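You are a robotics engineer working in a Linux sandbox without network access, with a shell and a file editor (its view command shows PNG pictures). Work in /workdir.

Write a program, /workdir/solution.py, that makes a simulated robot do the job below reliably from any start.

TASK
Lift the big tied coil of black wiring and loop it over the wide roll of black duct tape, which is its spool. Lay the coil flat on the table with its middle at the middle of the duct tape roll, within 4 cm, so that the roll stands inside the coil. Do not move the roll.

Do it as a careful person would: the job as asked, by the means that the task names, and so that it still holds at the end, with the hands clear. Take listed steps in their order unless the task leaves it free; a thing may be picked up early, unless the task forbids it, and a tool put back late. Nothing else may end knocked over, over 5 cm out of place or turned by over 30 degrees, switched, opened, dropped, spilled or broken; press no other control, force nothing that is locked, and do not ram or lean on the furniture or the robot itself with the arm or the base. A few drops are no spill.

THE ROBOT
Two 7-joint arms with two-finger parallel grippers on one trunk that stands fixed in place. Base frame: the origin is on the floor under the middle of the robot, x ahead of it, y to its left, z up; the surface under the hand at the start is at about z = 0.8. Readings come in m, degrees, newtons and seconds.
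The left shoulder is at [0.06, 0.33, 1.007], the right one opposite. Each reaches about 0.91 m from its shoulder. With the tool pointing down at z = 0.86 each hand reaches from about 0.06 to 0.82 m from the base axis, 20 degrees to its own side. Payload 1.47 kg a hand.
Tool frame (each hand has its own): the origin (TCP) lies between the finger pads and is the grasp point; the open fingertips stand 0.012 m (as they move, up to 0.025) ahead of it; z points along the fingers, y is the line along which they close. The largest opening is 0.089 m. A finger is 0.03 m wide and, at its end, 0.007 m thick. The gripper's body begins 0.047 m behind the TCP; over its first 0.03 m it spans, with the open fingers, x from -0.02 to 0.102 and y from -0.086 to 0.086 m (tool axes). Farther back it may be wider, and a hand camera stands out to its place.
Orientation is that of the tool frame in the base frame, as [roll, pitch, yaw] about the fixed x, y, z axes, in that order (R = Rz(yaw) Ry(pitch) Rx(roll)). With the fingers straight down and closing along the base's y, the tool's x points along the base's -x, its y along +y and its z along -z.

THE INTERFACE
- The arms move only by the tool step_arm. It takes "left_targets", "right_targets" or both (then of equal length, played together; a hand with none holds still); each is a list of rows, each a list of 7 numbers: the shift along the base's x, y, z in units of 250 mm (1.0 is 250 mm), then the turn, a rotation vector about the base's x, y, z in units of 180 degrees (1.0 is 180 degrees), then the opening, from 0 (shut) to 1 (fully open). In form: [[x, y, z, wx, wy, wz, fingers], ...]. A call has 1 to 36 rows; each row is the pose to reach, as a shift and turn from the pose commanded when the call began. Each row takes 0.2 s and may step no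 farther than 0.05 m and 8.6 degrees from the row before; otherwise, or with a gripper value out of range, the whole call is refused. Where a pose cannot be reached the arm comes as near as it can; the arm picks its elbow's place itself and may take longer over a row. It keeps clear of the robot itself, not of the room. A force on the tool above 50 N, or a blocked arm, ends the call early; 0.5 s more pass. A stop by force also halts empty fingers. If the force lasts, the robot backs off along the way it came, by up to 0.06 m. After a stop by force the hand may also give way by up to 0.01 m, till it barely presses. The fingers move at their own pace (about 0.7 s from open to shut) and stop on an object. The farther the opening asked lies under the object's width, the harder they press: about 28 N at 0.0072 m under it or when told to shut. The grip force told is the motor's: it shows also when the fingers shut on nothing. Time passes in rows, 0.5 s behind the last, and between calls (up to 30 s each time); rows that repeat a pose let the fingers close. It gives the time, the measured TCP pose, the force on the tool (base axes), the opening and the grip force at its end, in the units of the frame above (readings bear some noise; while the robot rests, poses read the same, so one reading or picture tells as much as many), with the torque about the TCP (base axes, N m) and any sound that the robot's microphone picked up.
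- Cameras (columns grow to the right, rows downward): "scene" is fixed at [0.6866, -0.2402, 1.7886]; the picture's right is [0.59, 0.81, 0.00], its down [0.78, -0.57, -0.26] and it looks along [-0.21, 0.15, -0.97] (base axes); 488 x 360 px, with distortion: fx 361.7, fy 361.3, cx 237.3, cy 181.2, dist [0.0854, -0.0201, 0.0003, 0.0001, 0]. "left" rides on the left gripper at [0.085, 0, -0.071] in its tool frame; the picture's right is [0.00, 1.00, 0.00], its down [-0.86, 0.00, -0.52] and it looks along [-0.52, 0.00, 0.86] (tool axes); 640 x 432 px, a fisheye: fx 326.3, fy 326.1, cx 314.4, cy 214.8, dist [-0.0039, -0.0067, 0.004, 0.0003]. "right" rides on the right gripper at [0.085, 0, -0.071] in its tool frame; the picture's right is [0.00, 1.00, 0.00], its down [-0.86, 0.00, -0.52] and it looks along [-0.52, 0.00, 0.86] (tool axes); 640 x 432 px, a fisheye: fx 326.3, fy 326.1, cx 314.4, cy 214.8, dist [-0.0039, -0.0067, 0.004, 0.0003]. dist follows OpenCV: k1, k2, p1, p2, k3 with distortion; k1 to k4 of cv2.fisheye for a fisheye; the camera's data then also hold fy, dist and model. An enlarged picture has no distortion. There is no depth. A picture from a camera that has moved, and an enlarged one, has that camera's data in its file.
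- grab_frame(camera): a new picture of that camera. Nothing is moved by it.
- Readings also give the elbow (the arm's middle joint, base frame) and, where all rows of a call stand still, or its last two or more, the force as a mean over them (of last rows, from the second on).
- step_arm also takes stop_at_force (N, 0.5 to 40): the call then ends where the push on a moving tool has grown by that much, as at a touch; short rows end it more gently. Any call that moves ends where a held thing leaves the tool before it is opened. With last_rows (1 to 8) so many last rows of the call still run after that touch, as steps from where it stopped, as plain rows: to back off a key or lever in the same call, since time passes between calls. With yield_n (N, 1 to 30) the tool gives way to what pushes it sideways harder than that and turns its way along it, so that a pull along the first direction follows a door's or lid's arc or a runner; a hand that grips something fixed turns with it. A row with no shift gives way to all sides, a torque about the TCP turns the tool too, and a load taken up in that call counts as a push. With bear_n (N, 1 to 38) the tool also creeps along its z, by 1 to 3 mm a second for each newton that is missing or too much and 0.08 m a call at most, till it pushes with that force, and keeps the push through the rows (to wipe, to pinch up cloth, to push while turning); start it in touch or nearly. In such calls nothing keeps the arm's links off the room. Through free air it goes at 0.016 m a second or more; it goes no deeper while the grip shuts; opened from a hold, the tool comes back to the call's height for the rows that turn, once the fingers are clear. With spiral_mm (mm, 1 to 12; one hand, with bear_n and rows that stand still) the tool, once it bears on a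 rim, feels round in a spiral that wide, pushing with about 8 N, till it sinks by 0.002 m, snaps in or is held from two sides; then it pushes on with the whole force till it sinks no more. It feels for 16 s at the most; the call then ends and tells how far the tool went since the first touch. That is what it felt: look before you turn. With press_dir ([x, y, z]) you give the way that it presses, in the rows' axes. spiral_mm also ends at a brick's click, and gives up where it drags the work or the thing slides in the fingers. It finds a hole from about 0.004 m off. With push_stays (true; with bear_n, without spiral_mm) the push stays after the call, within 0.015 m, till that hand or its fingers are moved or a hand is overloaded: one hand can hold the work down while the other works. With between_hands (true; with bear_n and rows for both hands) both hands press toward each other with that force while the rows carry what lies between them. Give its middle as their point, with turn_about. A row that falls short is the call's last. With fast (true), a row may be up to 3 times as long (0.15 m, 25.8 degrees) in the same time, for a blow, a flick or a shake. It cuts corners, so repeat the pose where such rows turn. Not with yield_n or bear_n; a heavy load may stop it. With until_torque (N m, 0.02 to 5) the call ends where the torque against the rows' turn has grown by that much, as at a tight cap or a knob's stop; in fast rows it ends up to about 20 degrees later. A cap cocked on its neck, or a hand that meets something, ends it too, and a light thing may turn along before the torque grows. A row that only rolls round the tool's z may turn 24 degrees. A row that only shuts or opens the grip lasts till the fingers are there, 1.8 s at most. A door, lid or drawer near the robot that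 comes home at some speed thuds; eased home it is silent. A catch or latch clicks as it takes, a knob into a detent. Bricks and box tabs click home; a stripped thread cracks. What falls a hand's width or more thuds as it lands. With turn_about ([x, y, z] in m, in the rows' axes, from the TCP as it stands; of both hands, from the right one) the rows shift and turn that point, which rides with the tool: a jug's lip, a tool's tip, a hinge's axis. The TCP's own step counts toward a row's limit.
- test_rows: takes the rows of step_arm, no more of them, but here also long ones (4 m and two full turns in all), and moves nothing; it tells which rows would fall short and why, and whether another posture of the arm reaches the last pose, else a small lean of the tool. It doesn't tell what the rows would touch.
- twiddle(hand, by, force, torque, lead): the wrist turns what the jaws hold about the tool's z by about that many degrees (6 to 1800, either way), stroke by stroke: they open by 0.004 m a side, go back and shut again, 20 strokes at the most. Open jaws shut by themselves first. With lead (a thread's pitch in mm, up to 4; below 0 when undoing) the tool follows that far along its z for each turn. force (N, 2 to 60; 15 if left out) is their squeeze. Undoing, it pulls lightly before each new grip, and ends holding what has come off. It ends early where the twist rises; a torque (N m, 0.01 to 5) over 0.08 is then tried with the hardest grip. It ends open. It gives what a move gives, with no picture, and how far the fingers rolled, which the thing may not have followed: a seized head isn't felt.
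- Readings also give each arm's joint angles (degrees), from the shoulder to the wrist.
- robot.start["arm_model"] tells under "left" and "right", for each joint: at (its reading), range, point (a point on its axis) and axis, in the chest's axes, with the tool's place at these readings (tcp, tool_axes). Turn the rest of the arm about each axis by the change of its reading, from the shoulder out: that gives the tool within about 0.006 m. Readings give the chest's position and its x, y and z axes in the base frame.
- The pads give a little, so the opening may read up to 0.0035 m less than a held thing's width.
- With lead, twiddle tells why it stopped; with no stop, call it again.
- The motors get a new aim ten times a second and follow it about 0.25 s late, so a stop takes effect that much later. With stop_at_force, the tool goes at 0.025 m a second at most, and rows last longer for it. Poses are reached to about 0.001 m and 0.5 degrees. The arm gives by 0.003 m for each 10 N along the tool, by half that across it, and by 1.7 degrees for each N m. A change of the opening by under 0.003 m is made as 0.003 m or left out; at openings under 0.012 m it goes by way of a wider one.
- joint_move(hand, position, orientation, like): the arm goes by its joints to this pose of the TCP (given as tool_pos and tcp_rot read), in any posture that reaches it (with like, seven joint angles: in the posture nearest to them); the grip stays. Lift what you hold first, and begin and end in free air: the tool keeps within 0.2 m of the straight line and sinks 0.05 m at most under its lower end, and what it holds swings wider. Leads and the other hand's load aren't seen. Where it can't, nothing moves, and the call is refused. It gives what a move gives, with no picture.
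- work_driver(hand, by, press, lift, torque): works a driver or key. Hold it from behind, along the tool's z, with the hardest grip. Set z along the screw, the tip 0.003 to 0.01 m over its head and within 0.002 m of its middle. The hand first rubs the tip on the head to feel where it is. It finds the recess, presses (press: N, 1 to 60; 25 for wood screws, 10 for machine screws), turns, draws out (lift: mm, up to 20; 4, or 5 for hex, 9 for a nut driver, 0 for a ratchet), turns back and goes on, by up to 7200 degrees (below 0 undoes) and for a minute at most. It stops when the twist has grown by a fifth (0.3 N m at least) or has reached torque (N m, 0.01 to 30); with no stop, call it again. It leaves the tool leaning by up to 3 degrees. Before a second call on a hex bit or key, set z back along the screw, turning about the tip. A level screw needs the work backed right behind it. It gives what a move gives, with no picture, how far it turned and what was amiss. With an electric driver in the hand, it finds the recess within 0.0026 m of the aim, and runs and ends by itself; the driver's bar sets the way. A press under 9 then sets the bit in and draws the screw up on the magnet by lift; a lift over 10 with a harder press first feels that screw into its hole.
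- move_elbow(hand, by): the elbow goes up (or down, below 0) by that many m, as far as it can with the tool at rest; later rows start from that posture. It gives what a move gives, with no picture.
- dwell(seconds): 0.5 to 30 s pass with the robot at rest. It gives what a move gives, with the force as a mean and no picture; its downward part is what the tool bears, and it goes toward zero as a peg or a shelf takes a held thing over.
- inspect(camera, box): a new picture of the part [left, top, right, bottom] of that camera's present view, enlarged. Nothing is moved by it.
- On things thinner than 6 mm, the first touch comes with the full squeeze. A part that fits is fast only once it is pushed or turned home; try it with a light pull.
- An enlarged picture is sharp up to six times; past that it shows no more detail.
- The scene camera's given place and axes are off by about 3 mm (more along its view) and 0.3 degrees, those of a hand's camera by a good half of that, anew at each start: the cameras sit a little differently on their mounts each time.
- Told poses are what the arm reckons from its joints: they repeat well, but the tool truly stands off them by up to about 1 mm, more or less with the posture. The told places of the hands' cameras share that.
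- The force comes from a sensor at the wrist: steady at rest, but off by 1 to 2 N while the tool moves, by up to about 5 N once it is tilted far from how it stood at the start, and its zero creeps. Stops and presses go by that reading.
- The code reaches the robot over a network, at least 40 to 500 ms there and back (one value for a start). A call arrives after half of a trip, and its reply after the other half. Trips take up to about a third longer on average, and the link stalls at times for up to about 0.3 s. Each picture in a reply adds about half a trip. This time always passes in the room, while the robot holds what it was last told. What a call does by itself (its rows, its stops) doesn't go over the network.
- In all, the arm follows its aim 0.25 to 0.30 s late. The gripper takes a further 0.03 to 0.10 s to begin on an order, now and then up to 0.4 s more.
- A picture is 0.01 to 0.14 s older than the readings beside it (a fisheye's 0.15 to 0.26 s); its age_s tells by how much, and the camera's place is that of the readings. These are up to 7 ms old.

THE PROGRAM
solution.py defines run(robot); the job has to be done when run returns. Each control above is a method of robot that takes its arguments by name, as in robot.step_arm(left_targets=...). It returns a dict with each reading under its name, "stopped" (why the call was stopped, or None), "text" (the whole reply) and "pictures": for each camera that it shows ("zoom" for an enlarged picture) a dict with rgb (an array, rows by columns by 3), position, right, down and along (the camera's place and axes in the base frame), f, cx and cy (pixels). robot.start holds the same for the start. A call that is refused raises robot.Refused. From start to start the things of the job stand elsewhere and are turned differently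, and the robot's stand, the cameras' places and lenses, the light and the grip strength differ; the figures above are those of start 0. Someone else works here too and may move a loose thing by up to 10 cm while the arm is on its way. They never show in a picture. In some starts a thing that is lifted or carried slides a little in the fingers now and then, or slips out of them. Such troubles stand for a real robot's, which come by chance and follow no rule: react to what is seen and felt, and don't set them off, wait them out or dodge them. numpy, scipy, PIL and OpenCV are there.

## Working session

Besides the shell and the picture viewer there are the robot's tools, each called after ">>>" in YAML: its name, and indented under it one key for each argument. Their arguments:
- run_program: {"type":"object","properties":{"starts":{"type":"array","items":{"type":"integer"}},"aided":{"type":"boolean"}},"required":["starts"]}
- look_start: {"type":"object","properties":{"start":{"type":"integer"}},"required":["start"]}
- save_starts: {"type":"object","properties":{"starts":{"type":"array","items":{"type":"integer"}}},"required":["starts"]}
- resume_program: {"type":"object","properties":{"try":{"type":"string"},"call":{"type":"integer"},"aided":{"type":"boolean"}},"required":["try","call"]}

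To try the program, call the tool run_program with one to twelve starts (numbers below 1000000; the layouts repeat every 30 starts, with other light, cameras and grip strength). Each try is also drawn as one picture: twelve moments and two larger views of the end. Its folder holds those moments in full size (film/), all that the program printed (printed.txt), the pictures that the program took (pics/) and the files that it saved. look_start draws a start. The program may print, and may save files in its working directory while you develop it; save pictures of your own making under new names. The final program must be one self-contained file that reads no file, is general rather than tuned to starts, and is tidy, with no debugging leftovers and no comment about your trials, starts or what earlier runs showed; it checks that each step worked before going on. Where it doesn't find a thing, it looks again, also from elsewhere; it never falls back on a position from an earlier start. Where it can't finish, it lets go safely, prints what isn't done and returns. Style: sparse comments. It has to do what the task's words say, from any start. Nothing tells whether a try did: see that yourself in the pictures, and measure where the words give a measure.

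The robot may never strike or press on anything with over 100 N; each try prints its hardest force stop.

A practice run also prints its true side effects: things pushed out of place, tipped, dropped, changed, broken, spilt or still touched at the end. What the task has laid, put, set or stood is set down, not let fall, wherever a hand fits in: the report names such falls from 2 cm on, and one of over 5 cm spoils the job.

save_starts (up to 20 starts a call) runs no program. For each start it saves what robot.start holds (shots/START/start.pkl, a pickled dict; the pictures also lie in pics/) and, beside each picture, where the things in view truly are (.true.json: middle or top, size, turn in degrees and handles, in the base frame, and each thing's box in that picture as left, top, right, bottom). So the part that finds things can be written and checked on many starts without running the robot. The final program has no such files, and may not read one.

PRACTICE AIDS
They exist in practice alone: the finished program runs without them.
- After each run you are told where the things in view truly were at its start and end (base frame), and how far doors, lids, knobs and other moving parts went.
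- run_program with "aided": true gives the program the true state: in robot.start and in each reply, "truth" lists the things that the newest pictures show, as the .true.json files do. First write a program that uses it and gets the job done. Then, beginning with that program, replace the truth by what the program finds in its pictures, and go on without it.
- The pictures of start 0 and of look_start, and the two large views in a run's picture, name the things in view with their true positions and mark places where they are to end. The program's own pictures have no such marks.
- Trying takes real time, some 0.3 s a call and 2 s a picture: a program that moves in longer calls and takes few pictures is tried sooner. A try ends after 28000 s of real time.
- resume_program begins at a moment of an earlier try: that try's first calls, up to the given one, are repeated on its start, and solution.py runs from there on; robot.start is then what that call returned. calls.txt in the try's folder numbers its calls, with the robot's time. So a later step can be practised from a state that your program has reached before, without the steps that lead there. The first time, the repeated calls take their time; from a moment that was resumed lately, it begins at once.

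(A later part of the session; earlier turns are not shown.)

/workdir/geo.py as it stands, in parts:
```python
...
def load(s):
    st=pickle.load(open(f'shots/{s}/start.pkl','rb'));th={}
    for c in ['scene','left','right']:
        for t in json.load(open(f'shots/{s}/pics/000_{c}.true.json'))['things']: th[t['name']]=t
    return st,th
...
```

View /workdir/pics/o.png

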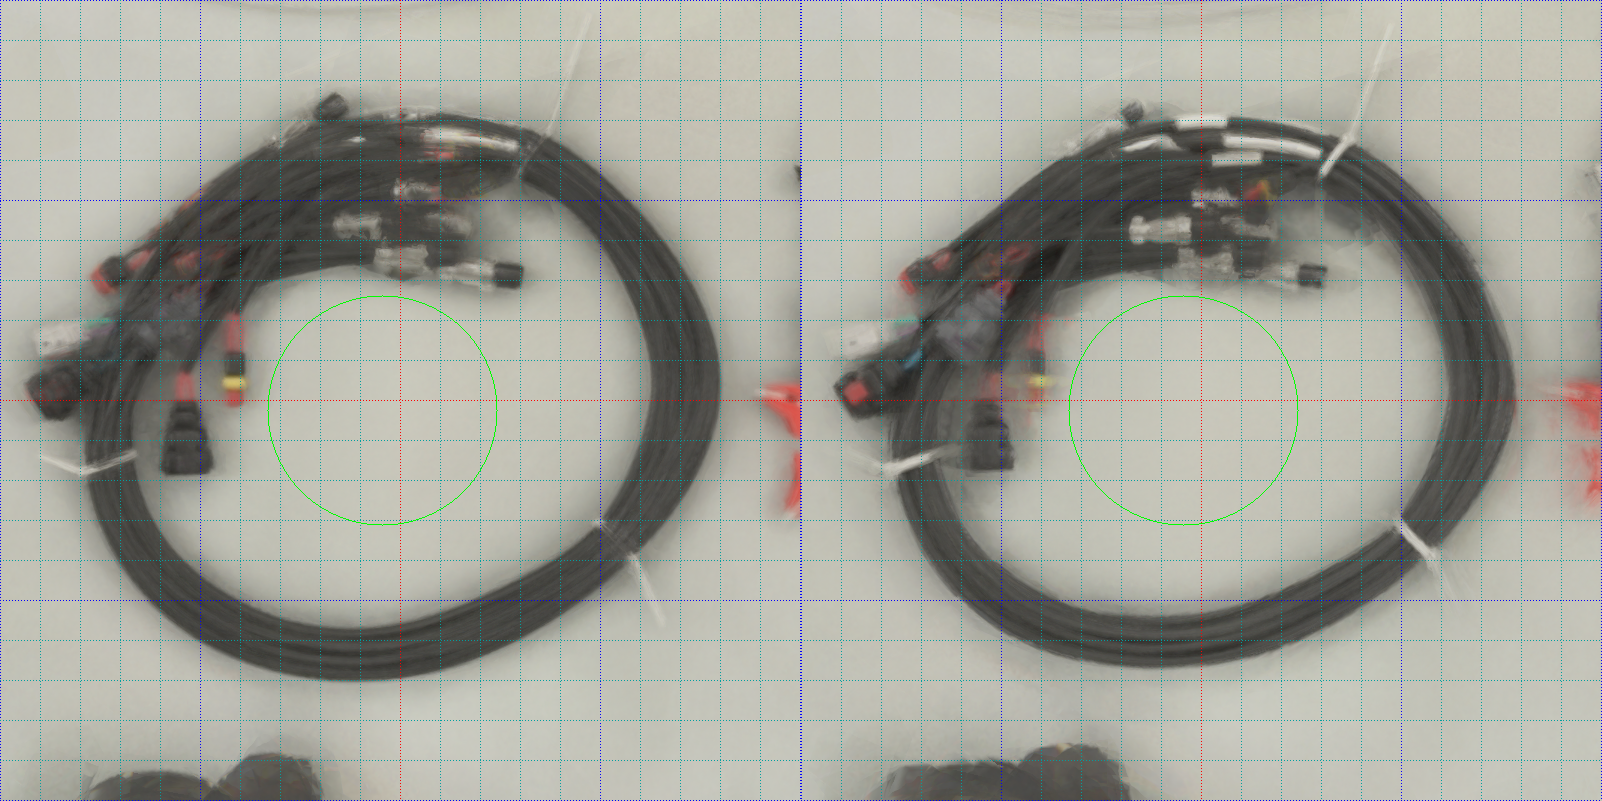

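```bash
cd /workdir; cat > main.py <<'E'
"""Loop the tied wiring coil over the duct tape roll, carrying it level in both hands."""
from typing import NamedTuple

import cv2
import numpy as np
from scipy.interpolate import CubicSpline
from scipy.ndimage import gaussian_filter1d, uniform_filter1d
from scipy.spatial.transform import Rotation

HANDS = ("left", "right")
SIDE = {"left": 1, "right": -1}
UP = np.array([0.0, 0.0, 1.0])
LEVEL = np.array([1.0, 1.0, 0.0])
TABLE = 0.8

ROLL_RADIUS, ROLL_HEIGHT, CORE_RADIUS = 0.0575, 0.048, 0.0405

# The coil's shape in its own frame: the origin is under the ring's middle, bearings are in degrees.
RING_RADIUS = CubicSpline(
    np.arange(0, 361, 15),
    np.array([131, 128, 128, 131, 137, 143, 147.5, 150, 149.4, 145, 138.7, 132, 126.2, 121.8,
              120.6, 124, 129.4, 136.1, 142.5, 142.6, 140.2, 139.2, 138, 135, 131]) / 1000,
    bc_type="periodic")
RING_WIDTH = ([105, 135, 200, 237, 275, 320], [0.023, 0.026, 0.026, 0.023, 0.034, 0.023])
TAILS = np.array([[112, -55], [70, -38], [70, -60], [56, -60], [67, 20], [58, 66], [40, 78],
                  [-3, 78], [-37, 95], [-37, 119], [10, 118], [-8, 170], [10, 186], [66, 152],
                  [120, 78], [142, 0]]) / 1000
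BARE_BEARINGS = np.r_[112:232:4, 244:324:4].astype(float)
GRIP_BEARINGS = (125.0, 313.0)           # tight beside two ties, with the weight between them
MIDDLE = np.array([0.024, 0.014, 0.0])   # of the whole outline, plugs and tie ends included
SEAT = np.array([-0.005, 0.009, 0.0])    # as near to the middle as the plugs let the roll stand
ENTRY = np.array([-0.022, -0.002, 0.0])  # where the opening is widest

CELL = 0.004
AREA = np.stack(np.meshgrid(np.arange(0.0, 1.2, CELL), np.arange(-0.7, 0.7, CELL), [0.0],
                            indexing="ij"), -1)[:, :, 0]

FULL_OPENING, OPENING = 0.089, 0.048
FINGERTIP, FINGER_HALF_WIDTH = 0.0245, 0.015
WRIST_BEHIND, WRIST_ASIDE, ARM_LENGTH = 0.247, 0.076, 0.638
HOVER = 0.07
CARRY = TABLE + ROLL_HEIGHT + 0.02
ATTEMPTS = 8


class Setback(Exception):
    """A step failed; the coil is set down and taken up anew."""


class GiveUp(Exception):
    """The job cannot be finished."""


class Pose(NamedTuple):
    pos: np.ndarray
    rot: Rotation

    def at(self, points):
        return self.rot.apply(points) + self.pos

    def shifted(self, by):
        return Pose(self.pos + by, self.rot)

    def carried(self, old, new):
        """This pose after riding along with a frame that goes from old to new."""
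        turn = new.rot * old.rot.inv()
        return Pose(new.pos + turn.apply(self.pos - old.pos), turn * self.rot)

    @property
    def heading(self):
        return bearing(self.rot.apply([1.0, 0.0, 0.0]))

    @property
    def tilt(self):
        return np.degrees(np.arccos(np.clip(self.rot.apply(UP)[2], -1, 1)))


def norm(v):
    return np.linalg.norm(v, axis=-1)


def unit(v):
    return v / norm(v)[..., None]


def bearing(v):
    return np.degrees(np.arctan2(v[1], v[0]))


def wrap(degrees):
    return (degrees + 180) % 360 - 180


def about(axis, degrees):
    return Rotation.from_euler(axis, degrees, degrees=True)


def outward(bearings):
    a = np.radians(bearings)
    return np.stack([np.cos(a), np.sin(a), np.zeros_like(a)], -1)


def ring_point(bearings):
    return outward(bearings) * RING_RADIUS(bearings)[..., None]


def ring_tangent(bearings):
    return unit(ring_point(bearings + 4) - ring_point(bearings - 4))


# ---------------------------------------------------------------- seeing

class View:
    """A picture that is read at points of the base frame, with the table's colour as white."""

    def __init__(self, picture):
        self.picture = picture
        self.place = np.asarray(picture["position"], float)
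        self.axes = np.array([picture[k] for k in ("right", "down", "along")], float)
        self.fisheye = picture.get("model") == "fisheye"
        self.mount_error = (0.002, 0.002, 0.0035) if self.fisheye else (0.005, 0.005, 0.005)
        self.rgb = np.asarray(picture["rgb"], np.float32)
        pixels = self.rgb[::4, ::4].reshape(-1, 3)
        ranked = pixels[np.argsort(pixels.min(1))]
        self.rgb = self.rgb / (ranked[len(ranked) // 2:len(ranked) * 3 // 4].mean(0) + 1)

    def project(self, points):
        pic = self.picture
        x, y, z = np.moveaxis((points - self.place) @ self.axes.T, -1, 0)
        k = np.zeros(5) if pic.get("dist") is None else pic["dist"]
        aside = np.hypot(x, y) + 1e-9
        angle = np.arctan2(aside, z)
        if self.fisheye:
            radius = angle * np.polyval([k[3], k[2], k[1], k[0], 1], angle ** 2)
        else:
            radius = np.tan(np.minimum(angle, 1.0))
            radius = radius * np.polyval([k[4], k[1], k[0], 1], radius ** 2)
        u = pic["cx"] + pic["f"] * radius * x / aside
        v = pic["cy"] + pic.get("fy", pic["f"]) * radius * y / aside
        height, width = self.rgb.shape[:2]
        return u, v, (angle < 1.0) & (u >= 0) & (u <= width - 1) & (v >= 0) & (v <= height - 1)

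    def colours(self, points):
        u, v, shown = self.project(points)
        return cv2.remap(self.rgb, u.astype("f4"), v.astype("f4"), cv2.INTER_LINEAR), shown

    def box_around(self, centre, radius):
        u, v, shown = self.project(centre + radius * outward(np.arange(0.0, 360, 20)))
        if shown.sum() < 5:
            return None
        height, width = self.rgb.shape[:2]
        u, v = np.clip(u, 0, width), np.clip(v, 0, height)
        return [int(u.min()), int(v.min()), int(u.max()), int(v.max())]


def darkness_map(views, height):
    total = np.zeros(AREA.shape[:2], np.float32)
    for view in views:
        rgb, shown = view.colours(AREA + height * UP)
        total += shown * np.clip((0.7 - rgb.max(-1)) / 0.35, 0, 1)
    return total


def best_matches(dark, shapes, count):
    """Places, and the index of the shape, where a dark shape with a light margin fits best."""
    scores = []
    for shape in shapes:
        margin = cv2.dilate(shape, cv2.getStructuringElement(cv2.MORPH_ELLIPSE, (11, 11))) - shape
        kernel = shape / shape.sum() - margin / margin.sum()
        scores.append(cv2.filter2D(dark, -1, kernel, borderType=cv2.BORDER_CONSTANT))
    score, which = np.max(scores, 0), np.argmax(scores, 0)
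    for _ in range(count):
        cell = np.unravel_index(score.argmax(), score.shape)
        yield AREA[cell], which[cell]
        score[norm(AREA - AREA[cell]) < 0.02] = -np.inf


def coil_shape(heading):
    def cells(points):
        return [np.round(about("z", heading).apply(points)[:, 1::-1] / CELL + 55).astype("i4")]

    shape = np.zeros((111, 111), np.uint8)
    cv2.polylines(shape, cells(ring_point(np.arange(0.0, 360, 10))), True, 1, 5)
    cv2.fillPoly(shape, cells(np.pad(TAILS, ((0, 0), (0, 1)))), 1)
    return shape.astype("f4")


def roll_shape():
    radius = np.hypot(*np.mgrid[-22:23, -22:23]) * CELL
    return ((radius > CORE_RADIUS) & (radius < ROLL_RADIUS)).astype("f4")


def bundle_marks(view, coil, search):
    """Points on the bare bundle, the way across it in this view, and how far off it is seen."""
    step = 0.0005
    points = coil.at(ring_point(BARE_BEARINGS))
    along = coil.rot.apply(ring_tangent(BARE_BEARINGS))
    up = coil.rot.apply(UP)
    across = unit(np.cross(along, points - view.place))

    # The bundle is a mound of strands: its outline is made by the outer and the top ones.
    strand = 0.0035
    foot = np.interp(BARE_BEARINGS, *RING_WIDTH) / 2 - strand
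    out, high = np.sum(across * np.cross(along, up), 1), across @ up
    corners = np.array([s * half * out + z * high
                        for s in (-1, 1) for half, z in ((foot, 0.0045), (0.004, 0.016))])
    width = np.ptp(corners, axis=0) + 2 * strand
    points = points + across * ((corners.max(0) + corners.min(0)) / 2)[:, None]

    offsets = np.arange(-search - 0.028, search + 0.028, step)
    rgb, shown = view.colours(points[:, None] + across[:, None] * offsets[:, None])
    greys = np.where(shown, rgb.mean(-1), 0)
    centres = np.flatnonzero(np.abs(offsets) < search)
    misses = np.full(len(points), np.nan)
    for i, grey in enumerate(greys):
        half = int(width[i] / 2 / step)
        flank = half + 12
        inside, beside = uniform_filter1d(grey, 2 * half - 10), uniform_filter1d(grey, 7)
        light = np.minimum(beside[centres - flank], beside[centres + flank])
        c = centres[np.argmax(light - inside[centres])]
        span = slice(c - flank, c + flank + 1)
        sides = beside[[c - flank, c + flank]]
        if sides.min() < max(0.4, 1.7 * inside[c]) or not shown[i, span].all():
            continue
        dark = offsets[span][grey[span] < 0.6 * inside[c] + 0.4 * np.linspace(*sides, 2 * flank + 1)]
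        if len(dark) and abs(dark[-1] - dark[0] - width[i]) < 0.006:
            misses[i] = (dark[0] + dark[-1]) / 2
    return points, across, misses


def core_marks(view, roll, search):
    """The same for the edge between the roll's tan core and its black tape."""
    radial = outward(np.arange(0.0, 360, 10))
    points = roll + ROLL_HEIGHT * UP + CORE_RADIUS * radial
    across = unit(np.cross(np.cross(UP, radial), view.place - points))
    offsets = np.arange(-search - 0.006, search + 0.006, 0.00025)
    rgb, shown = view.colours(points[:, None] + radial[:, None] * offsets[:, None])
    tan = uniform_filter1d(rgb[..., 0] - rgb[..., 2], 8, axis=1)
    slope = gaussian_filter1d(2 * rgb[..., 0] - rgb[..., 2], 3, axis=1, order=1)
    i, edge = np.arange(len(points)), slope[:, 24:-24].argmin(1) + 24
    inner, outer = (i, edge - 6), (i, edge + 20)
    good = (shown[inner] & shown[outer] & (tan[inner] > np.maximum(tan[outer], 0) + 0.06)
            & (rgb[outer].max(-1) < 0.6) & (rgb[inner][:, 1] > 0.55 * rgb[inner][:, 0]))
    return points, across, np.where(good, offsets[edge] * np.sum(across * radial, 1), np.nan)


def fit(views, coil, roll, searches=(0.024, 0.016, 0.01, 0.006)):
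    """Refine the coil's pose and the roll's place together with each camera's mounting error.

    Either may be None. Also gives the share of each one's marks that the views confirm.
    """
    spread = np.concatenate([[0.03] * 3, [0.2] * 3, [0.03] * 2] + [v.mount_error for v in views])
    for search in searches:
        rows, misses, marks = [], [], []
        for n, view in enumerate(views):
            for thing, finder in ((coil, bundle_marks), (roll, core_marks)):
                if thing is None:
                    continue
                points, across, miss = finder(view, thing, search + 2 * view.mount_error[0])
                row = np.zeros((len(points), len(spread)))
                if thing is coil:
                    row[:, :3], row[:, 3:6] = across, np.cross(points - coil.pos, across)
                else:
                    row[:, 6:8] = across[:, :2]
                row[:, 8 + 3 * n:11 + 3 * n] = -across @ view.axes.T
                found = np.flatnonzero(np.isfinite(miss))
                rows.append(row[found])
                misses.append(miss[found])
                marks.append(found if thing is coil else -1 - found)
        rows, misses, marks = map(np.concatenate, (rows, misses, marks))
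        left_over = np.zeros(len(misses))
        for scale in np.geomspace(search / 2, search / 6, 8):
            weighted = rows.T / (1 + (left_over / scale) ** 2) ** 2 / (search / 4) ** 2
            change = np.linalg.solve(weighted @ rows + np.diag(spread ** -2.0), weighted @ misses)
            left_over = misses - rows @ change
        if coil is not None:
            coil = Pose(coil.pos + change[:3], Rotation.from_rotvec(change[3:6]) * coil.rot)
        if roll is not None:
            roll = roll + [*change[6:8], 0]
    confirmed = np.unique(marks[np.abs(left_over) < 0.0015])
    return coil, roll, np.sum(confirmed >= 0) / len(BARE_BEARINGS), np.sum(confirmed < 0) / 36


def find_coil(views, guess):
    def tried(start):
        coil, _, share, _ = fit(views, start, None)
        possible = coil.tilt < 30 and -0.015 < coil.pos[2] - TABLE < 0.15
        return share * possible, coil

    tries = [] if guess is None else [tried(guess)]
    if not tries or tries[0][0] < 0.7:
        headings = np.arange(0, 360, 6)
        shapes = [coil_shape(heading) for heading in headings]
        for height in (TABLE, TABLE + 0.03):
            for place, k in best_matches(darkness_map(views, height + 0.008), shapes, 2):
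                tries.append(tried(Pose(place + height * UP, about("z", headings[k]))))
    share, coil = max(tries, key=lambda t: t[0])
    return coil if share >= 0.55 else None


def find_roll(views, guess):
    def tried(start):
        _, roll, _, share = fit(views, None, start, (0.012, 0.008, 0.004))
        return share, roll

    tries = [] if guess is None else [tried(guess)]
    if not tries or tries[0][0] < 0.7:
        dark = darkness_map(views, TABLE + ROLL_HEIGHT)
        tries += [tried(place + TABLE * UP) for place, _ in best_matches(dark, [roll_shape()], 12)]
    share, roll = max(tries, key=lambda t: t[0])
    return roll if share >= 0.55 else None


def lies_flat(coil):
    return coil.tilt < 4 and coil.pos[2] < TABLE + 0.012


# ---------------------------------------------------------------- moving

def hand_rotation(heading, lean):
    """Fingers down, the camera's side toward heading, the wrist leaning away from that side."""
    return about("z", heading) * about("x", 180) * about("y", lean)


class Arms:
    def __init__(self, robot):
        self.robot = robot
        self.now = robot.start
        self.aim = {hand: self.measured(hand) for hand in HANDS}
        self.opening = dict.fromkeys(HANDS, FULL_OPENING)
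        self.shoulder = {hand: np.add(self.now["chest position"], self.now["arm_model"][hand]["point"][0])
                         for hand in HANDS}

    def measured(self, hand):
        return Pose(np.array(self.now[hand + "_tool_pos"]), about("xyz", self.now[hand + "_tcp_rot"]))

    def push(self, hand):
        return self.now[hand + "_wrist_force"][2]

    def holds(self, hand):
        return self.opening[hand] == 0 and self.now[hand + "_gripper_width"] > 0.005

    def reaches(self, hand, pose):
        x, y, z = pose.rot.inv().apply(self.shoulder[hand] - pose.pos)
        return np.hypot(z + WRIST_BEHIND, np.hypot(x, y) - WRIST_ASIDE) < ARM_LENGTH

    def play(self, paths, **options):
        """Take the hands along equally long lists of poses; gives why they stopped, or None."""
        for first in range(0, len(next(iter(paths.values()))), 22):
            targets = {}
            for hand, path in paths.items():
                start, part = self.aim[hand], path[first:first + 22]
                targets[hand + "_targets"] = [
                    np.r_[(pose.pos - start.pos) / 0.25, (pose.rot * start.rot.inv()).as_rotvec() / np.pi,
                          self.opening[hand] / FULL_OPENING].tolist() for pose in part]
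            self.now = self.robot.step_arm(**targets, **options)
            for hand, path in paths.items():
                fell_short = self.now["stopped"] or hand + " hand out of reach" in self.now["text"]
                self.aim[hand] = self.measured(hand) if fell_short else path[first:first + 22][-1]
            if self.now["stopped"]:
                return self.now["stopped"]
        return None

    def wrist_turn(self, hand, goal):
        """The turn about the vertical to goal, the way round that the last joint's range allows."""
        start, shoulder = self.aim[hand], self.shoulder[hand]
        joint = SIDE[hand] * self.now[hand + "_joint angles"][6]
        arm_now, arm_then = bearing(start.pos - shoulder), bearing(goal.pos - shoulder)
        rough = arm_then + wrap(goal.heading - arm_then) - arm_now - joint
        return rough + wrap(goal.heading - start.heading - rough)

    def go(self, goals, step=0.04, **options):
        legs, count = {}, 1
        for hand, goal in goals.items():
            start, turn = self.aim[hand], self.wrist_turn(hand, goal)
            tip = (about("z", -turn) * goal.rot * start.rot.inv()).as_rotvec()
            legs[hand] = start, goal.pos - start.pos, turn, tip
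            count = max(count, norm(goal.pos - start.pos) / step, np.hypot(turn, np.degrees(norm(tip))) / 7.5)
        shares = np.linspace(0, 1, int(np.ceil(count)) + 1)[1:]
        return self.play({
            hand: [Pose(start.pos + s * shift, about("z", s * turn) * Rotation.from_rotvec(s * tip) * start.rot)
                   for s in shares]
            for hand, (start, shift, turn, tip) in legs.items()}, **options)

    def shift(self, hands, by, **options):
        return self.go({hand: self.aim[hand].shifted(by) for hand in hands}, **options)

    def set_fingers(self, hands, opening):
        self.opening.update(dict.fromkeys(hands, opening))
        return self.play({hand: [self.aim[hand]] for hand in hands})

    def rest(self):
        self.now = self.robot.dwell(seconds=0.5)


# ---------------------------------------------------------------- the job

class Job:
    def __init__(self, robot):
        self.robot = robot
        self.arms = Arms(robot)
        self.scene = View(robot.start["pictures"]["scene"])
        self.coil = self.roll = None

    def locate(self, views):
        """Update coil and roll from these views; tells whether both were found."""
        coil, roll = find_coil(views, self.coil), find_roll(views, self.roll)
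        if coil is None or roll is None:
            return False
        self.coil, self.roll, _, _ = fit(views, coil, roll, (0.006, 0.005))
        return True

    def look(self):
        def view(camera):
            return View(self.robot.grab_frame(camera=camera)["pictures"][camera])

        views = [view("scene")] + [view(hand) for hand in HANDS]
        return self.locate(views)

    def search(self):
        """Look from here, then from other places, until both things are found."""
        if self.look():
            return
        for x, y, heading in ((0.5, 0.28, 50), (0.36, 0.45, 80), (0.62, 0.2, 20), (0.42, 0.2, 20)):
            self.arms.go({hand: Pose(np.array([x, SIDE[hand] * y, TABLE + 0.28]),
                                     hand_rotation(-SIDE[hand] * heading, 20)) for hand in HANDS})
            self.arms.rest()
            if self.look():
                return
        raise GiveUp("the coil and the roll were not both found")

    def grip_pose(self, hand, coil, where):
        """Fingertips astride the bundle at its underside, leaning no more than the reach needs."""
        point, along = coil.at(ring_point(where)), coil.rot.apply(ring_tangent(where))
        if along @ ((point - self.arms.shoulder[hand]) * LEVEL) < 0:
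            along = -along
        slope = np.degrees(np.arcsin(along[2]))
        for lean in np.arange(max(slope, -5), 51, 2.0):
            rot = hand_rotation(bearing(along), lean)
            low_corner = [-FINGER_HALF_WIDTH * min(1, (lean - slope) / 25), 0, FINGERTIP]
            pose = Pose(point - rot.apply(low_corner), rot)
            if self.arms.reaches(hand, pose) and self.arms.reaches(hand, pose.shifted(HOVER * UP)):
                return pose
        return None

    def plan_grips(self):
        coil = self.coil
        if lies_flat(coil):
            coil = Pose(coil.pos * LEVEL + TABLE * UP, about("z", coil.heading))
        places = sorted(GRIP_BEARINGS, key=lambda where: -coil.at(ring_point(where))[1])
        grips = {hand: self.grip_pose(hand, coil, where) for hand, where in zip(HANDS, places)}
        if any(grip is None for grip in grips.values()):
            raise GiveUp("the coil is out of reach")
        return grips

    def approach(self):
        """Bring the open hands over the coil, following it if it has been moved meanwhile."""
        arms = self.arms
        grips = self.plan_grips()
        for _ in range(5):
            if any(abs(arms.wrist_turn(hand, grips[hand])) > 45 for hand in HANDS):
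                arms.go({hand: Pose(np.array([0.52, self.coil.pos[1] + SIDE[hand] * 0.27, TABLE + 0.22]),
                                    grips[hand].rot) for hand in HANDS})
            arms.opening = dict.fromkeys(HANDS, OPENING)
            arms.go({hand: grips[hand].shifted(HOVER * UP) for hand in HANDS})
            self.search()
            grips = self.plan_grips()
            if all(norm(grips[hand].pos + HOVER * UP - arms.aim[hand].pos) < 0.015 for hand in HANDS):
                return grips
        raise Setback("the hands did not get over the coil")

    def grasp(self):
        arms = self.arms
        grips = self.approach()
        arms.go({hand: grips[hand].shifted(0.045 * UP) for hand in HANDS})
        if arms.go({hand: grips[hand].shifted(0.005 * UP) for hand in HANDS}, stop_at_force=5):
            raise Setback("a finger came down on something")
        # The widest strands lie lowest, so the fingertips go right down to the table.
        for hand in HANDS:
            if arms.shift([hand], -0.012 * UP, step=0.002, stop_at_force=3):
                arms.shift([hand], 0.0015 * UP)
        arms.set_fingers(HANDS, 0)
        self.check_hold()

    def check_hold(self):
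        for hand in HANDS:
            if not 0.018 < self.arms.now[hand + "_gripper_width"] < 0.036:
                raise Setback(f"the {hand} hand has no hold on the coil")

    def look_at_held(self):
        if not (self.look() or self.look()):
            raise Setback("the coil or the roll is out of sight")

    def move_coil(self, place, **options):
        """Take the held coil, levelled, to this place; gives why the hands stopped, or None."""
        arms, goal = self.arms, Pose(place, about("z", self.coil.heading))
        if self.coil.tilt < 2.5:
            goal = Pose(place, self.coil.rot)
        before = arms.aim["left"]
        stopped = arms.go({hand: arms.aim[hand].carried(self.coil, goal) for hand in HANDS}, **options)
        self.coil = self.coil.carried(before, arms.aim["left"])
        self.check_hold()
        return stopped

    def over_roll(self, point, height):
        return (self.roll - self.coil.rot.apply(point)) * LEVEL + height * UP

    def lift(self):
        for _ in range(3):
            if self.move_coil(self.coil.pos * LEVEL + CARRY * UP, step=0.012):
                raise Setback("the lift was stopped")
            self.look_at_held()
            lowest = self.coil.at(ring_point(np.arange(0.0, 360, 15)))[:, 2].min()
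            if lowest > TABLE + ROLL_HEIGHT + 0.007:
                return
        raise Setback("the coil hangs too low to pass over the roll")

    def line_up(self, point, within, step):
        for _ in range(4):
            if self.move_coil(self.over_roll(point, self.coil.pos[2]), step=step):
                raise Setback("the coil met something")
            self.look_at_held()
            if norm((self.coil.at(point) - self.roll)[:2]) < within:
                return
        raise Setback("the coil could not be lined up with the roll")

    def lay(self):
        self.line_up(ENTRY, 0.008, 0.03)
        if self.move_coil(self.over_roll(ENTRY, TABLE + 0.016), stop_at_force=5):
            raise Setback("the coil caught on something on its way down")
        self.look_at_held()
        self.line_up(SEAT, 0.003, 0.005)
        self.move_coil(self.over_roll(SEAT, TABLE + 0.008), step=0.004, stop_at_force=5)

    def let_go(self):
        """Lower what is held until it is borne from below, then open and lift the hands clear."""
        arms = self.arms
        holding = [hand for hand in HANDS if arms.holds(hand)]
        empty = [hand for hand in HANDS if hand not in holding]
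        if empty:
            arms.set_fingers(empty, OPENING)
        for _ in range(8):
            loaded = [hand for hand in holding if arms.holds(hand) and arms.push(hand) < -0.5]
            if not loaded:
                break
            gap = min(arms.aim[hand].at(FINGERTIP * UP)[2] for hand in loaded) - TABLE
            arms.shift(loaded, -(max(gap, 0) + 0.003) * UP, step=0.003, stop_at_force=5)
        if holding:
            arms.set_fingers(holding, OPENING)
        arms.go({hand: Pose(aim.pos * LEVEL + max(aim.pos[2], TABLE + 0.16) * UP, aim.rot)
                 for hand, aim in arms.aim.items()}, step=0.025)

    def is_seated(self):
        return (lies_flat(self.coil) and norm((self.coil.at(MIDDLE) - self.roll)[:2]) < 0.036
                and norm((self.coil.pos - self.roll)[:2]) < 0.03)

    def do(self):
        if not self.locate([View(picture) for picture in self.robot.start["pictures"].values()]):
            self.search()
        for _ in range(ATTEMPTS):
            laid = False
            try:
                self.grasp()
                self.lift()
                self.lay()
                laid = True
            except Setback as why:
                print(f"Starting over: {why}.")
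            self.let_go()
            self.search()
            if laid and self.is_seated():
                return
        raise GiveUp("it did not get there in several attempts")


def run(robot):
    job = Job(robot)
    try:
        job.do()
        print("Done: the coil lies flat on the table around the roll.")
    except (GiveUp, robot.Refused) as why:
        print(f"Not done: the coil is not laid around the roll, as {why}.")
        job.let_go()
E
cat > offline.py <<'E'
import sys,time
from main import *
from geo import load
for s in range(40):
    st,th=load(s);t0=time.time()
    V=[View(p) for p in st['pictures'].values()]
    c,r=find_coil(V,None),find_roll(V,None)
    if c is None or r is None: print(s,'FAIL',c,r);continue
    c,r,a,b=fit(V,c,r,(0.006,0.005))
    class R: start=st
    j=Job(R);j.coil=c
    try: g=[(round(p.heading),round(180-p.tilt)) for p in j.plan_grips().values()]
    except GiveUp: g=None
    print(s,np.round((c.at(MIDDLE)-th['wiring loom']['centre']+[0,0,.018])*1e3,1),'yaw %.1f tilt %.1f'%(wrap(c.heading-th['wiring loom']['yaw']-90),c.tilt),np.round((r-th['duct tape']['centre'])[:2]*1e3,1),'%.2f %.2f  %.1fs'%(a,b,time.time()-t0),g, np.round([1e3*np.nanmean(core_marks(v,r,0.008)[2]) for v in V],1))
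E
python3 offline.py 2>&1 | grep -v -i -E "warn|print"
```

```text
0 [ 0.6  2.6 -1.7] yaw 0.5 tilt 0.8 [-0.4 -0. ] 1.00 1.00  0.8s [(41, 0), (45, 14)] [1.6 0.7 1. ]
1 [-0.2  2.  -1.5] yaw -0.2 tilt 0.4 [-0.6  0. ] 1.00 1.00  0.7s [(41, 0), (44, 10)] [0.2 0.9 0.9]
2 [-2.   2.2 -2.3] yaw -0.8 tilt 1.0 [-1.8  1.8] 1.00 1.00  0.8s [(40, 0), (43, 12)] [-0.7  0.6  1.1]
3 [-0.9 -0.4 -1.7] yaw -0.1 tilt 0.7 [ 0.2 -1.6] 1.00 1.00  0.7s [(41, 0), (44, 26)] [-1.3  0.9  0.5]
4 [ 0.5  1.4 -0.9] yaw -0.1 tilt 0.4 [-0.1  0.9] 1.00 1.00  0.8s [(41, 0), (44, 0)] [2.4 0.9 0.4]
5 [-1.7  1.7 -2.8] yaw -0.6 tilt 1.6 [-1.4  0.7] 1.00 1.00  0.8s [(40, 0), (43, 0)] [0.8 0.8 0.1]
6 [-2.8  1.  -0.9] yaw -0.5 tilt 0.6 [-1.9  0.7] 1.00 1.00  1.2s [(40, 0), (44, 26)] [0.9 0.6 0.4]
7 [-1.3  1.1 -3.1] yaw -0.3 tilt 0.7 [ 0.2 -1.3] 1.00 1.00  0.6s [(-47, 36), (-51, 0)] [1.1 0.7 0.7]
8 [-2.7  0.2 -0.8] yaw -0.4 tilt 0.6 [-3.1 -2.1] 1.00 1.00  0.7s [(40, 0), (44, 12)] [0.7 0.5 0.2]
9 [-1.7  1.  -5.1] yaw -0.1 tilt 1.3 [-2.1 -1.6] 1.00 1.00  0.7s [(41, 0), (44, 12)] [1.  0.8 0.6]
10 [-1.   1.4 -1. ] yaw -0.5 tilt 0.7 [-1.1  1.3] 1.00 1.00  0.7s [(40, 0), (44, 16)] [1.6 0.5 0. ]
11 [-1.5  0.  -1.2] yaw -0.1 tilt 0.2 [-1.2  0.7] 1.00 1.00  0.7s [(41, 0), (44, 8)] [1.  0.8 0.3]
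12 [ 0.3 -0.7 -0.8] yaw 0.5 tilt 1.0 [-0.6 -1.4] 0.98 1.00  0.7s [(41, 0), (45, 30)] [-1.5  0.6  0.4]
13 [-0.7  0.2 -1.3] yaw -0.1 tilt 0.2 [-0.7 -0.7] 1.00 1.00  0.6s [(41, 0), (44, 12)] [1.  0.8 0.7]
14 [ 0.3 -4.3 -1.8] yaw -1.4 tilt 0.8 [ 0.1 -2.4] 1.00 1.00  0.6s [(39, 0), (43, 24)] [1.2 0.5 0.6]
15 [-0.7 -1.1  4.5] yaw 0.8 tilt 3.8 [-1.9 -1.6] 0.98 1.00  0.6s [(42, 0), (45, 12)] [1.7 0.7 0.6]
16 [-1.2  1.  -2.5] yaw 0.4 tilt 1.1 [-1.4  0.9] 1.00 1.00  0.6s [(41, 0), (44, 0)] [0.6 0.9 0.4]
17 [-0.4  0.4  2.3] yaw -0.8 tilt 0.7 [-0.2 -1. ] 1.00 1.00  0.6s [(40, 0), (43, 26)] [0.8 0.9 0.6]
18 [-1.5 -0.8  2.9] yaw -0.0 tilt 2.0 [-1.6 -0. ] 1.00 1.00  0.7s [(41, 0), (44, 12)] [2.7 1.1 0.8]
19 [-1.1  1.3 -1.7] yaw -0.4 tilt 0.7 [-1.4  0.8] 1.00 1.00  0.7s [(40, 0), (44, 24)] [-0.1  0.3  0.5]
20 [-1.2 -2.6 -2.2] yaw -1.1 tilt 0.7 [ 0.1 -1.3] 1.00 1.00  0.6s [(42, 0), (39, 18)] [1.2 0.7 0.1]
21 [-0.7 -0.3 -2.5] yaw -0.7 tilt 1.3 [ 0.1 -1.1] 1.00 1.00  0.7s [(40, 0), (43, 8)] [-1.8  0.9  0.3]
22 [-1.1 -1.4 -0.7] yaw -0.0 tilt 1.1 [-1.1 -0.4] 1.00 1.00  0.6s [(41, 0), (44, 26)] [0.9 1.2 1. ]
23 [-2.7 -3.6 -0.8] yaw -0.3 tilt 1.2 [-1. -3.] 0.98 1.00  0.6s [(44, 0), (41, 16)] [0.8 0.6 0.5]
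24 [-0.7 -0.9 -2.6] yaw -0.2 tilt 0.8 [-0.7 -1.5] 1.00 1.00  0.7s [(41, 0), (44, 12)] [0.6 1.1 0.5]
25 [-2.9 -3.4 -3.7] yaw -0.3 tilt 1.4 [-1.8 -1.7] 1.00 1.00  0.7s [(40, 0), (44, 12)] [0.4 0.3 0.4]
26 [-1.1  0.6  0.5] yaw -1.0 tilt 0.7 [-1.   0.6] 1.00 1.00  0.7s [(40, 0), (43, 26)] [0.8 0.5 0.6]
27 [ 0.7 -0.3 -2.6] yaw -1.0 tilt 0.5 [ 0.  -0.8] 1.00 1.00  0.6s [(40, 0), (43, 4)] [0.  0.4 0.4]
28 [-2.2 -3.5 -2.6] yaw -0.6 tilt 1.5 [-1.5 -2.6] 1.00 1.00  0.6s [(40, 0), (43, 12)] [0.4 0.5 0.3]
29 [ 0.5  1.1 -1.4] yaw -0.8 tilt 0.6 [0.3 0. ] 1.00 1.00  0.7s [(40, 0), (43, 0)] [0.5 0.4 nan]
30 [-4.  -0.5 -0.7] yaw -0.6 tilt 2.1 [-3.5  0. ] 1.00 1.00  0.7s [(40, 0), (43, 12)] [1.1 0.7 0.4]
31 [-2.9 -0.9 -3.2] yaw -0.3 tilt 1.2 [-2.6 -0.5] 1.00 1.00  0.6s [(41, 0), (44, 8)] [0.8 0.6 0.2]
32 [-0.3  0.7  0.4] yaw 0.3 tilt 0.9 [-0.3  0.4] 1.00 1.00  0.7s [(41, 0), (44, 12)] [1.4 0.3 0.7]
33 [-0.4  1.7  1.3] yaw -0.1 tilt 1.0 [-0.5  1.5] 1.00 1.00  0.7s [(41, 0), (44, 26)] [1.2 0.7 0.5]
34 [-0.1 -0.  -3.6] yaw 1.3 tilt 0.9 [-0.9 -2.1] 1.00 1.00  0.7s [(42, 0), (45, 0)] [-1.4  0.8  0.4]
35 [-1.  -0.5 -3.3] yaw -0.5 tilt 1.8 [-0.3 -1.1] 1.00 1.00  0.7s [(40, 0), (44, 0)] [0.4 0.7 0.9]
36 [-2.1 -1.2 -1.9] yaw -0.6 tilt 0.4 [-1.1 -1.1] 1.00 1.00  0.6s [(40, 0), (43, 26)] [0.5 1.  0.4]
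37 [-0.   0.  -0.9] yaw -0.7 tilt 1.0 [0.3 0.2] 0.98 1.00  0.6s [(-48, 38), (-51, 0)] [0.1 0.5 0.5]
38 [-4.  -0.8 -1.9] yaw -1.7 tilt 0.6 [-2.9 -0.6] 1.00 1.00  0.6s [(39, 0), (42, 10)] [0.8 nan 0.7]
39 [-0.9 -0.8 -1.2] yaw -0.3 tilt 0.1 [-1.4 -1.4] 1.00 1.00  0.6s [(41, 0), (44, 12)] [5.3 0.5 0.5]
```

```bash
cd /workdir; sed -i 's/0.0575, 0.048, 0.0405/0.0575, 0.048, 0.0411/; s/((foot, 0.0045), (0.004, 0.016))/((foot, 0.0035), (0.004, 0.014))/' main.py
cat > dbg.py <<'E'


# ---- debug wrapper
np.set_printoptions(suppress=True, precision=1)
_run, _locate = run, Job.locate
_T = {}
class _Spy:
    def __init__(s, r):
        s.r = r; s.start = r.start; s.Refused = r.Refused; s.n = 0
        for t in r.start.get('truth', []): _T[t['name']] = t
    def __getattr__(s, name):
        def f(**kw):
            o = getattr(s.r, name)(**kw); s.n += 1
            for t in o.get('truth', []): _T[t['name']] = t
            if name == 'step_arm':
                _log(f"#{s.n} t{o['clock']} " + ' | '.join(f"{np.array(o[h+'_tool_pos'])*1e3} F{o[h+'_wrist_force']} Mz{o[h+'_moment'][2]} w{o[h+'_gripper_width']*1e3:.1f}" for h in HANDS), (o['stopped'] or '')[:75], 'SHORT' if 'out of reach' in o['text'] else '', [l for l in o['text'].split('\n') if 'sound' in l or 'heard' in l] or '')
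            return o
        return f
def _log(*a):
    print(*a, file=open('log.txt', 'a'))
def _loc(self, views):
    ok = _locate(self, views)
    if ok:
        c, r = self.coil, self.roll
        _, _, a, b = fit(views, c, r, (0.005,))
        m = c.at(MIDDLE + [0, 0, 0.018])
        s = f"  SEE coil {m*1e3} hd {c.heading:.1f} tilt {c.tilt:.1f} roll {r[:2]*1e3} share {a:.2f} {b:.2f}"
        if 'wiring loom' in _T:
            t, q = _T['wiring loom'], _T['duct tape']
            s += f" ERR coil {(m-t['centre'])*1e3} rel {((m-t['centre'])-(r-q['centre']))[:2]*1e3} true yaw {t['yaw']+90} tilt {t['tilt']}"
        _log(s)
    else: _log('  SEE failed', find_coil(views, self.coil) is not None, find_roll(views, self.roll) is not None, [_T.get(k, {}).get('centre') for k in ('wiring loom', 'duct tape')])
    return ok
Job.locate = _loc
def run(robot):
    _run(_Spy(robot))
E
cat main.py dbg.py > solution.py
```

```text
(no output)
```

>>> run_program:
  starts: [0,7]
  aided: true

```text
start 0: the program ran to its end; ended at 420 s after 299 calls; force stops 0; side effects: none; picture: runs/008_start0/film.png
truly, at the start (base frame, m): wiring loom middle [0.7, 0.005, 0.818], turned -90.0 degrees; table edge strip top [0.37, -0.35, 0.8], turned -90.0 degrees; duct tape middle [0.426, -0.102, 0.824], turned -90.0 degrees; clip jaw lever middle [0.635, -0.21, 0.804], turned to -0.0 degrees (shut 0.0, open 26.0); crocodile clip middle [0.635, -0.223, 0.804], turned -90.0 degrees; clip jaw lever middle [0.67, -0.204, 0.804], turned to -0.0 degrees (shut 0.0, open 26.0); crocodile clip middle [0.676, -0.213, 0.804], turned -90.0 degrees; two-clip lead middle [0.654, -0.323, 0.802]; A15 big round plug middle [0.694, -0.236, 0.809], turned 5.0 degrees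; two-clip lead middle [0.661, -0.325, 0.803]; A14 big round plug middle [0.72, -0.239, 0.809], turned -1.0 degrees; A15 unit injector lead middle [0.695, -0.329, 0.804]; sensor lead housing middle [0.743, -0.254, 0.807], turned -4.0 degrees; two-clip lead housing middle [0.651, -0.434, 0.808], turned -179.0 degrees; A14 unit pump lead middle [0.727, -0.328, 0.804]; A12 grey plug middle [0.768, -0.243, 0.807], turned 20.0 degrees
truly, at the end (base frame, m): wiring loom middle [0.475, -0.085, 0.818], turned -89.0 degrees; table edge strip top [0.37, -0.35, 0.8], turned -90.0 degrees; clip jaw lever middle [0.635, -0.21, 0.804], turned to -0.0 degrees (shut 0.0, open 26.0); crocodile clip middle [0.635, -0.223, 0.804], turned -90.0 degrees; duct tape middle [0.415, -0.107, 0.824], turned -72.0 degrees; clip jaw lever middle [0.67, -0.204, 0.804], turned to -0.0 degrees (shut 0.0, open 26.0); crocodile clip middle [0.676, -0.213, 0.804], turned -90.0 degrees; A15 big round plug middle [0.694, -0.236, 0.809], turned 5.0 degrees; two-clip lead middle [0.654, -0.323, 0.802]; two-clip lead middle [0.661, -0.325, 0.803]; A14 big round plug middle [0.72, -0.239, 0.809], turned -1.0 degrees; A15 unit injector lead middle [0.695, -0.329, 0.804]; sensor lead housing middle [0.743, -0.254, 0.807], turned -4.0 degrees; A12 grey plug middle [0.768, -0.243, 0.807], turned 20.0 degrees; A14 unit pump lead middle [0.727, -0.328, 0.804]; sensor lead middle [0.738, -0.349, 0.804]
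truly, parts that move: clip jaw lever turns from 0 (shut) to 26 (open) degrees: -0 at the start, -0 to -0 on the way, -0 at the end; clip jaw lever turns from 0 (shut) to 26 (open) degrees: -0 at the start, -0 to -0 on the way, -0 at the end
Starting over: the hands did not get over the coil.
Starting over: the hands did not get over the coil.
Starting over: the left hand has no hold on the coil.
Starting over: the left hand has no hold on the coil.
Starting over: the left hand has no hold on the coil.
Starting over: the coil or the roll is out of sight.
Starting over: the coil or the roll is out of sight.
Starting over: the coil or the roll is out of sight.
Not done: the coil is not laid around the roll, as it did not get there in several attempts.

start 7: the program ran to its end; ended at 47 s after 47 calls; force stops 0; side effects: none; picture: runs/008_start7/film.png
truly, at the start (base frame, m): wiring loom middle [0.716, -0.043, 0.818], turned -1.0 degrees; table edge strip top [0.42, -0.4, 0.8], turned -90.0 degrees; duct tape middle [0.465, -0.003, 0.824], turned -90.0 degrees; clip jaw lever middle [0.685, -0.26, 0.804], turned to -0.0 degrees (shut 0.0, open 26.0); crocodile clip middle [0.685, -0.273, 0.804], turned -90.0 degrees; clip jaw lever middle [0.719, -0.254, 0.804], turned to -0.0 degrees (shut 0.0, open 26.0); crocodile clip middle [0.726, -0.263, 0.804], turned -90.0 degrees; two-clip lead middle [0.704, -0.373, 0.802]; A15 big round plug middle [0.744, -0.286, 0.809], turned 5.0 degrees; two-clip lead middle [0.711, -0.375, 0.803]; kit tray middle [0.74, 0.37, 0.817], turned -90.0 degrees
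truly, at the end (base frame, m): wiring loom middle [0.462, 0.024, 0.818], turned -1.0 degrees; table edge strip top [0.42, -0.4, 0.8], turned -90.0 degrees; duct tape middle [0.465, -0.003, 0.824], turned -90.0 degrees; kit tray middle [0.74, 0.37, 0.817], turned -90.0 degrees; clip jaw lever middle [0.685, -0.26, 0.804], turned to -0.0 degrees (shut 0.0, open 26.0); clip jaw lever middle [0.719, -0.254, 0.804], turned to -0.0 degrees (shut 0.0, open 26.0); crocodile clip middle [0.685, -0.273, 0.804], turned -90.0 degrees; crocodile clip middle [0.726, -0.263, 0.804], turned -90.0 degrees; A15 big round plug middle [0.744, -0.286, 0.809], turned 5.0 degrees; A14 big round plug middle [0.77, -0.289, 0.809], turned -1.0 degrees
truly, parts that move: clip jaw lever turns from 0 (shut) to 26 (open) degrees: -0 at the start, -0 to -0 on the way, -0 at the end; clip jaw lever turns from 0 (shut) to 26 (open) degrees: -0 at the start, -0 to -0 on the way, -0 at the end
Done: the coil lies flat on the table around the roll.
```

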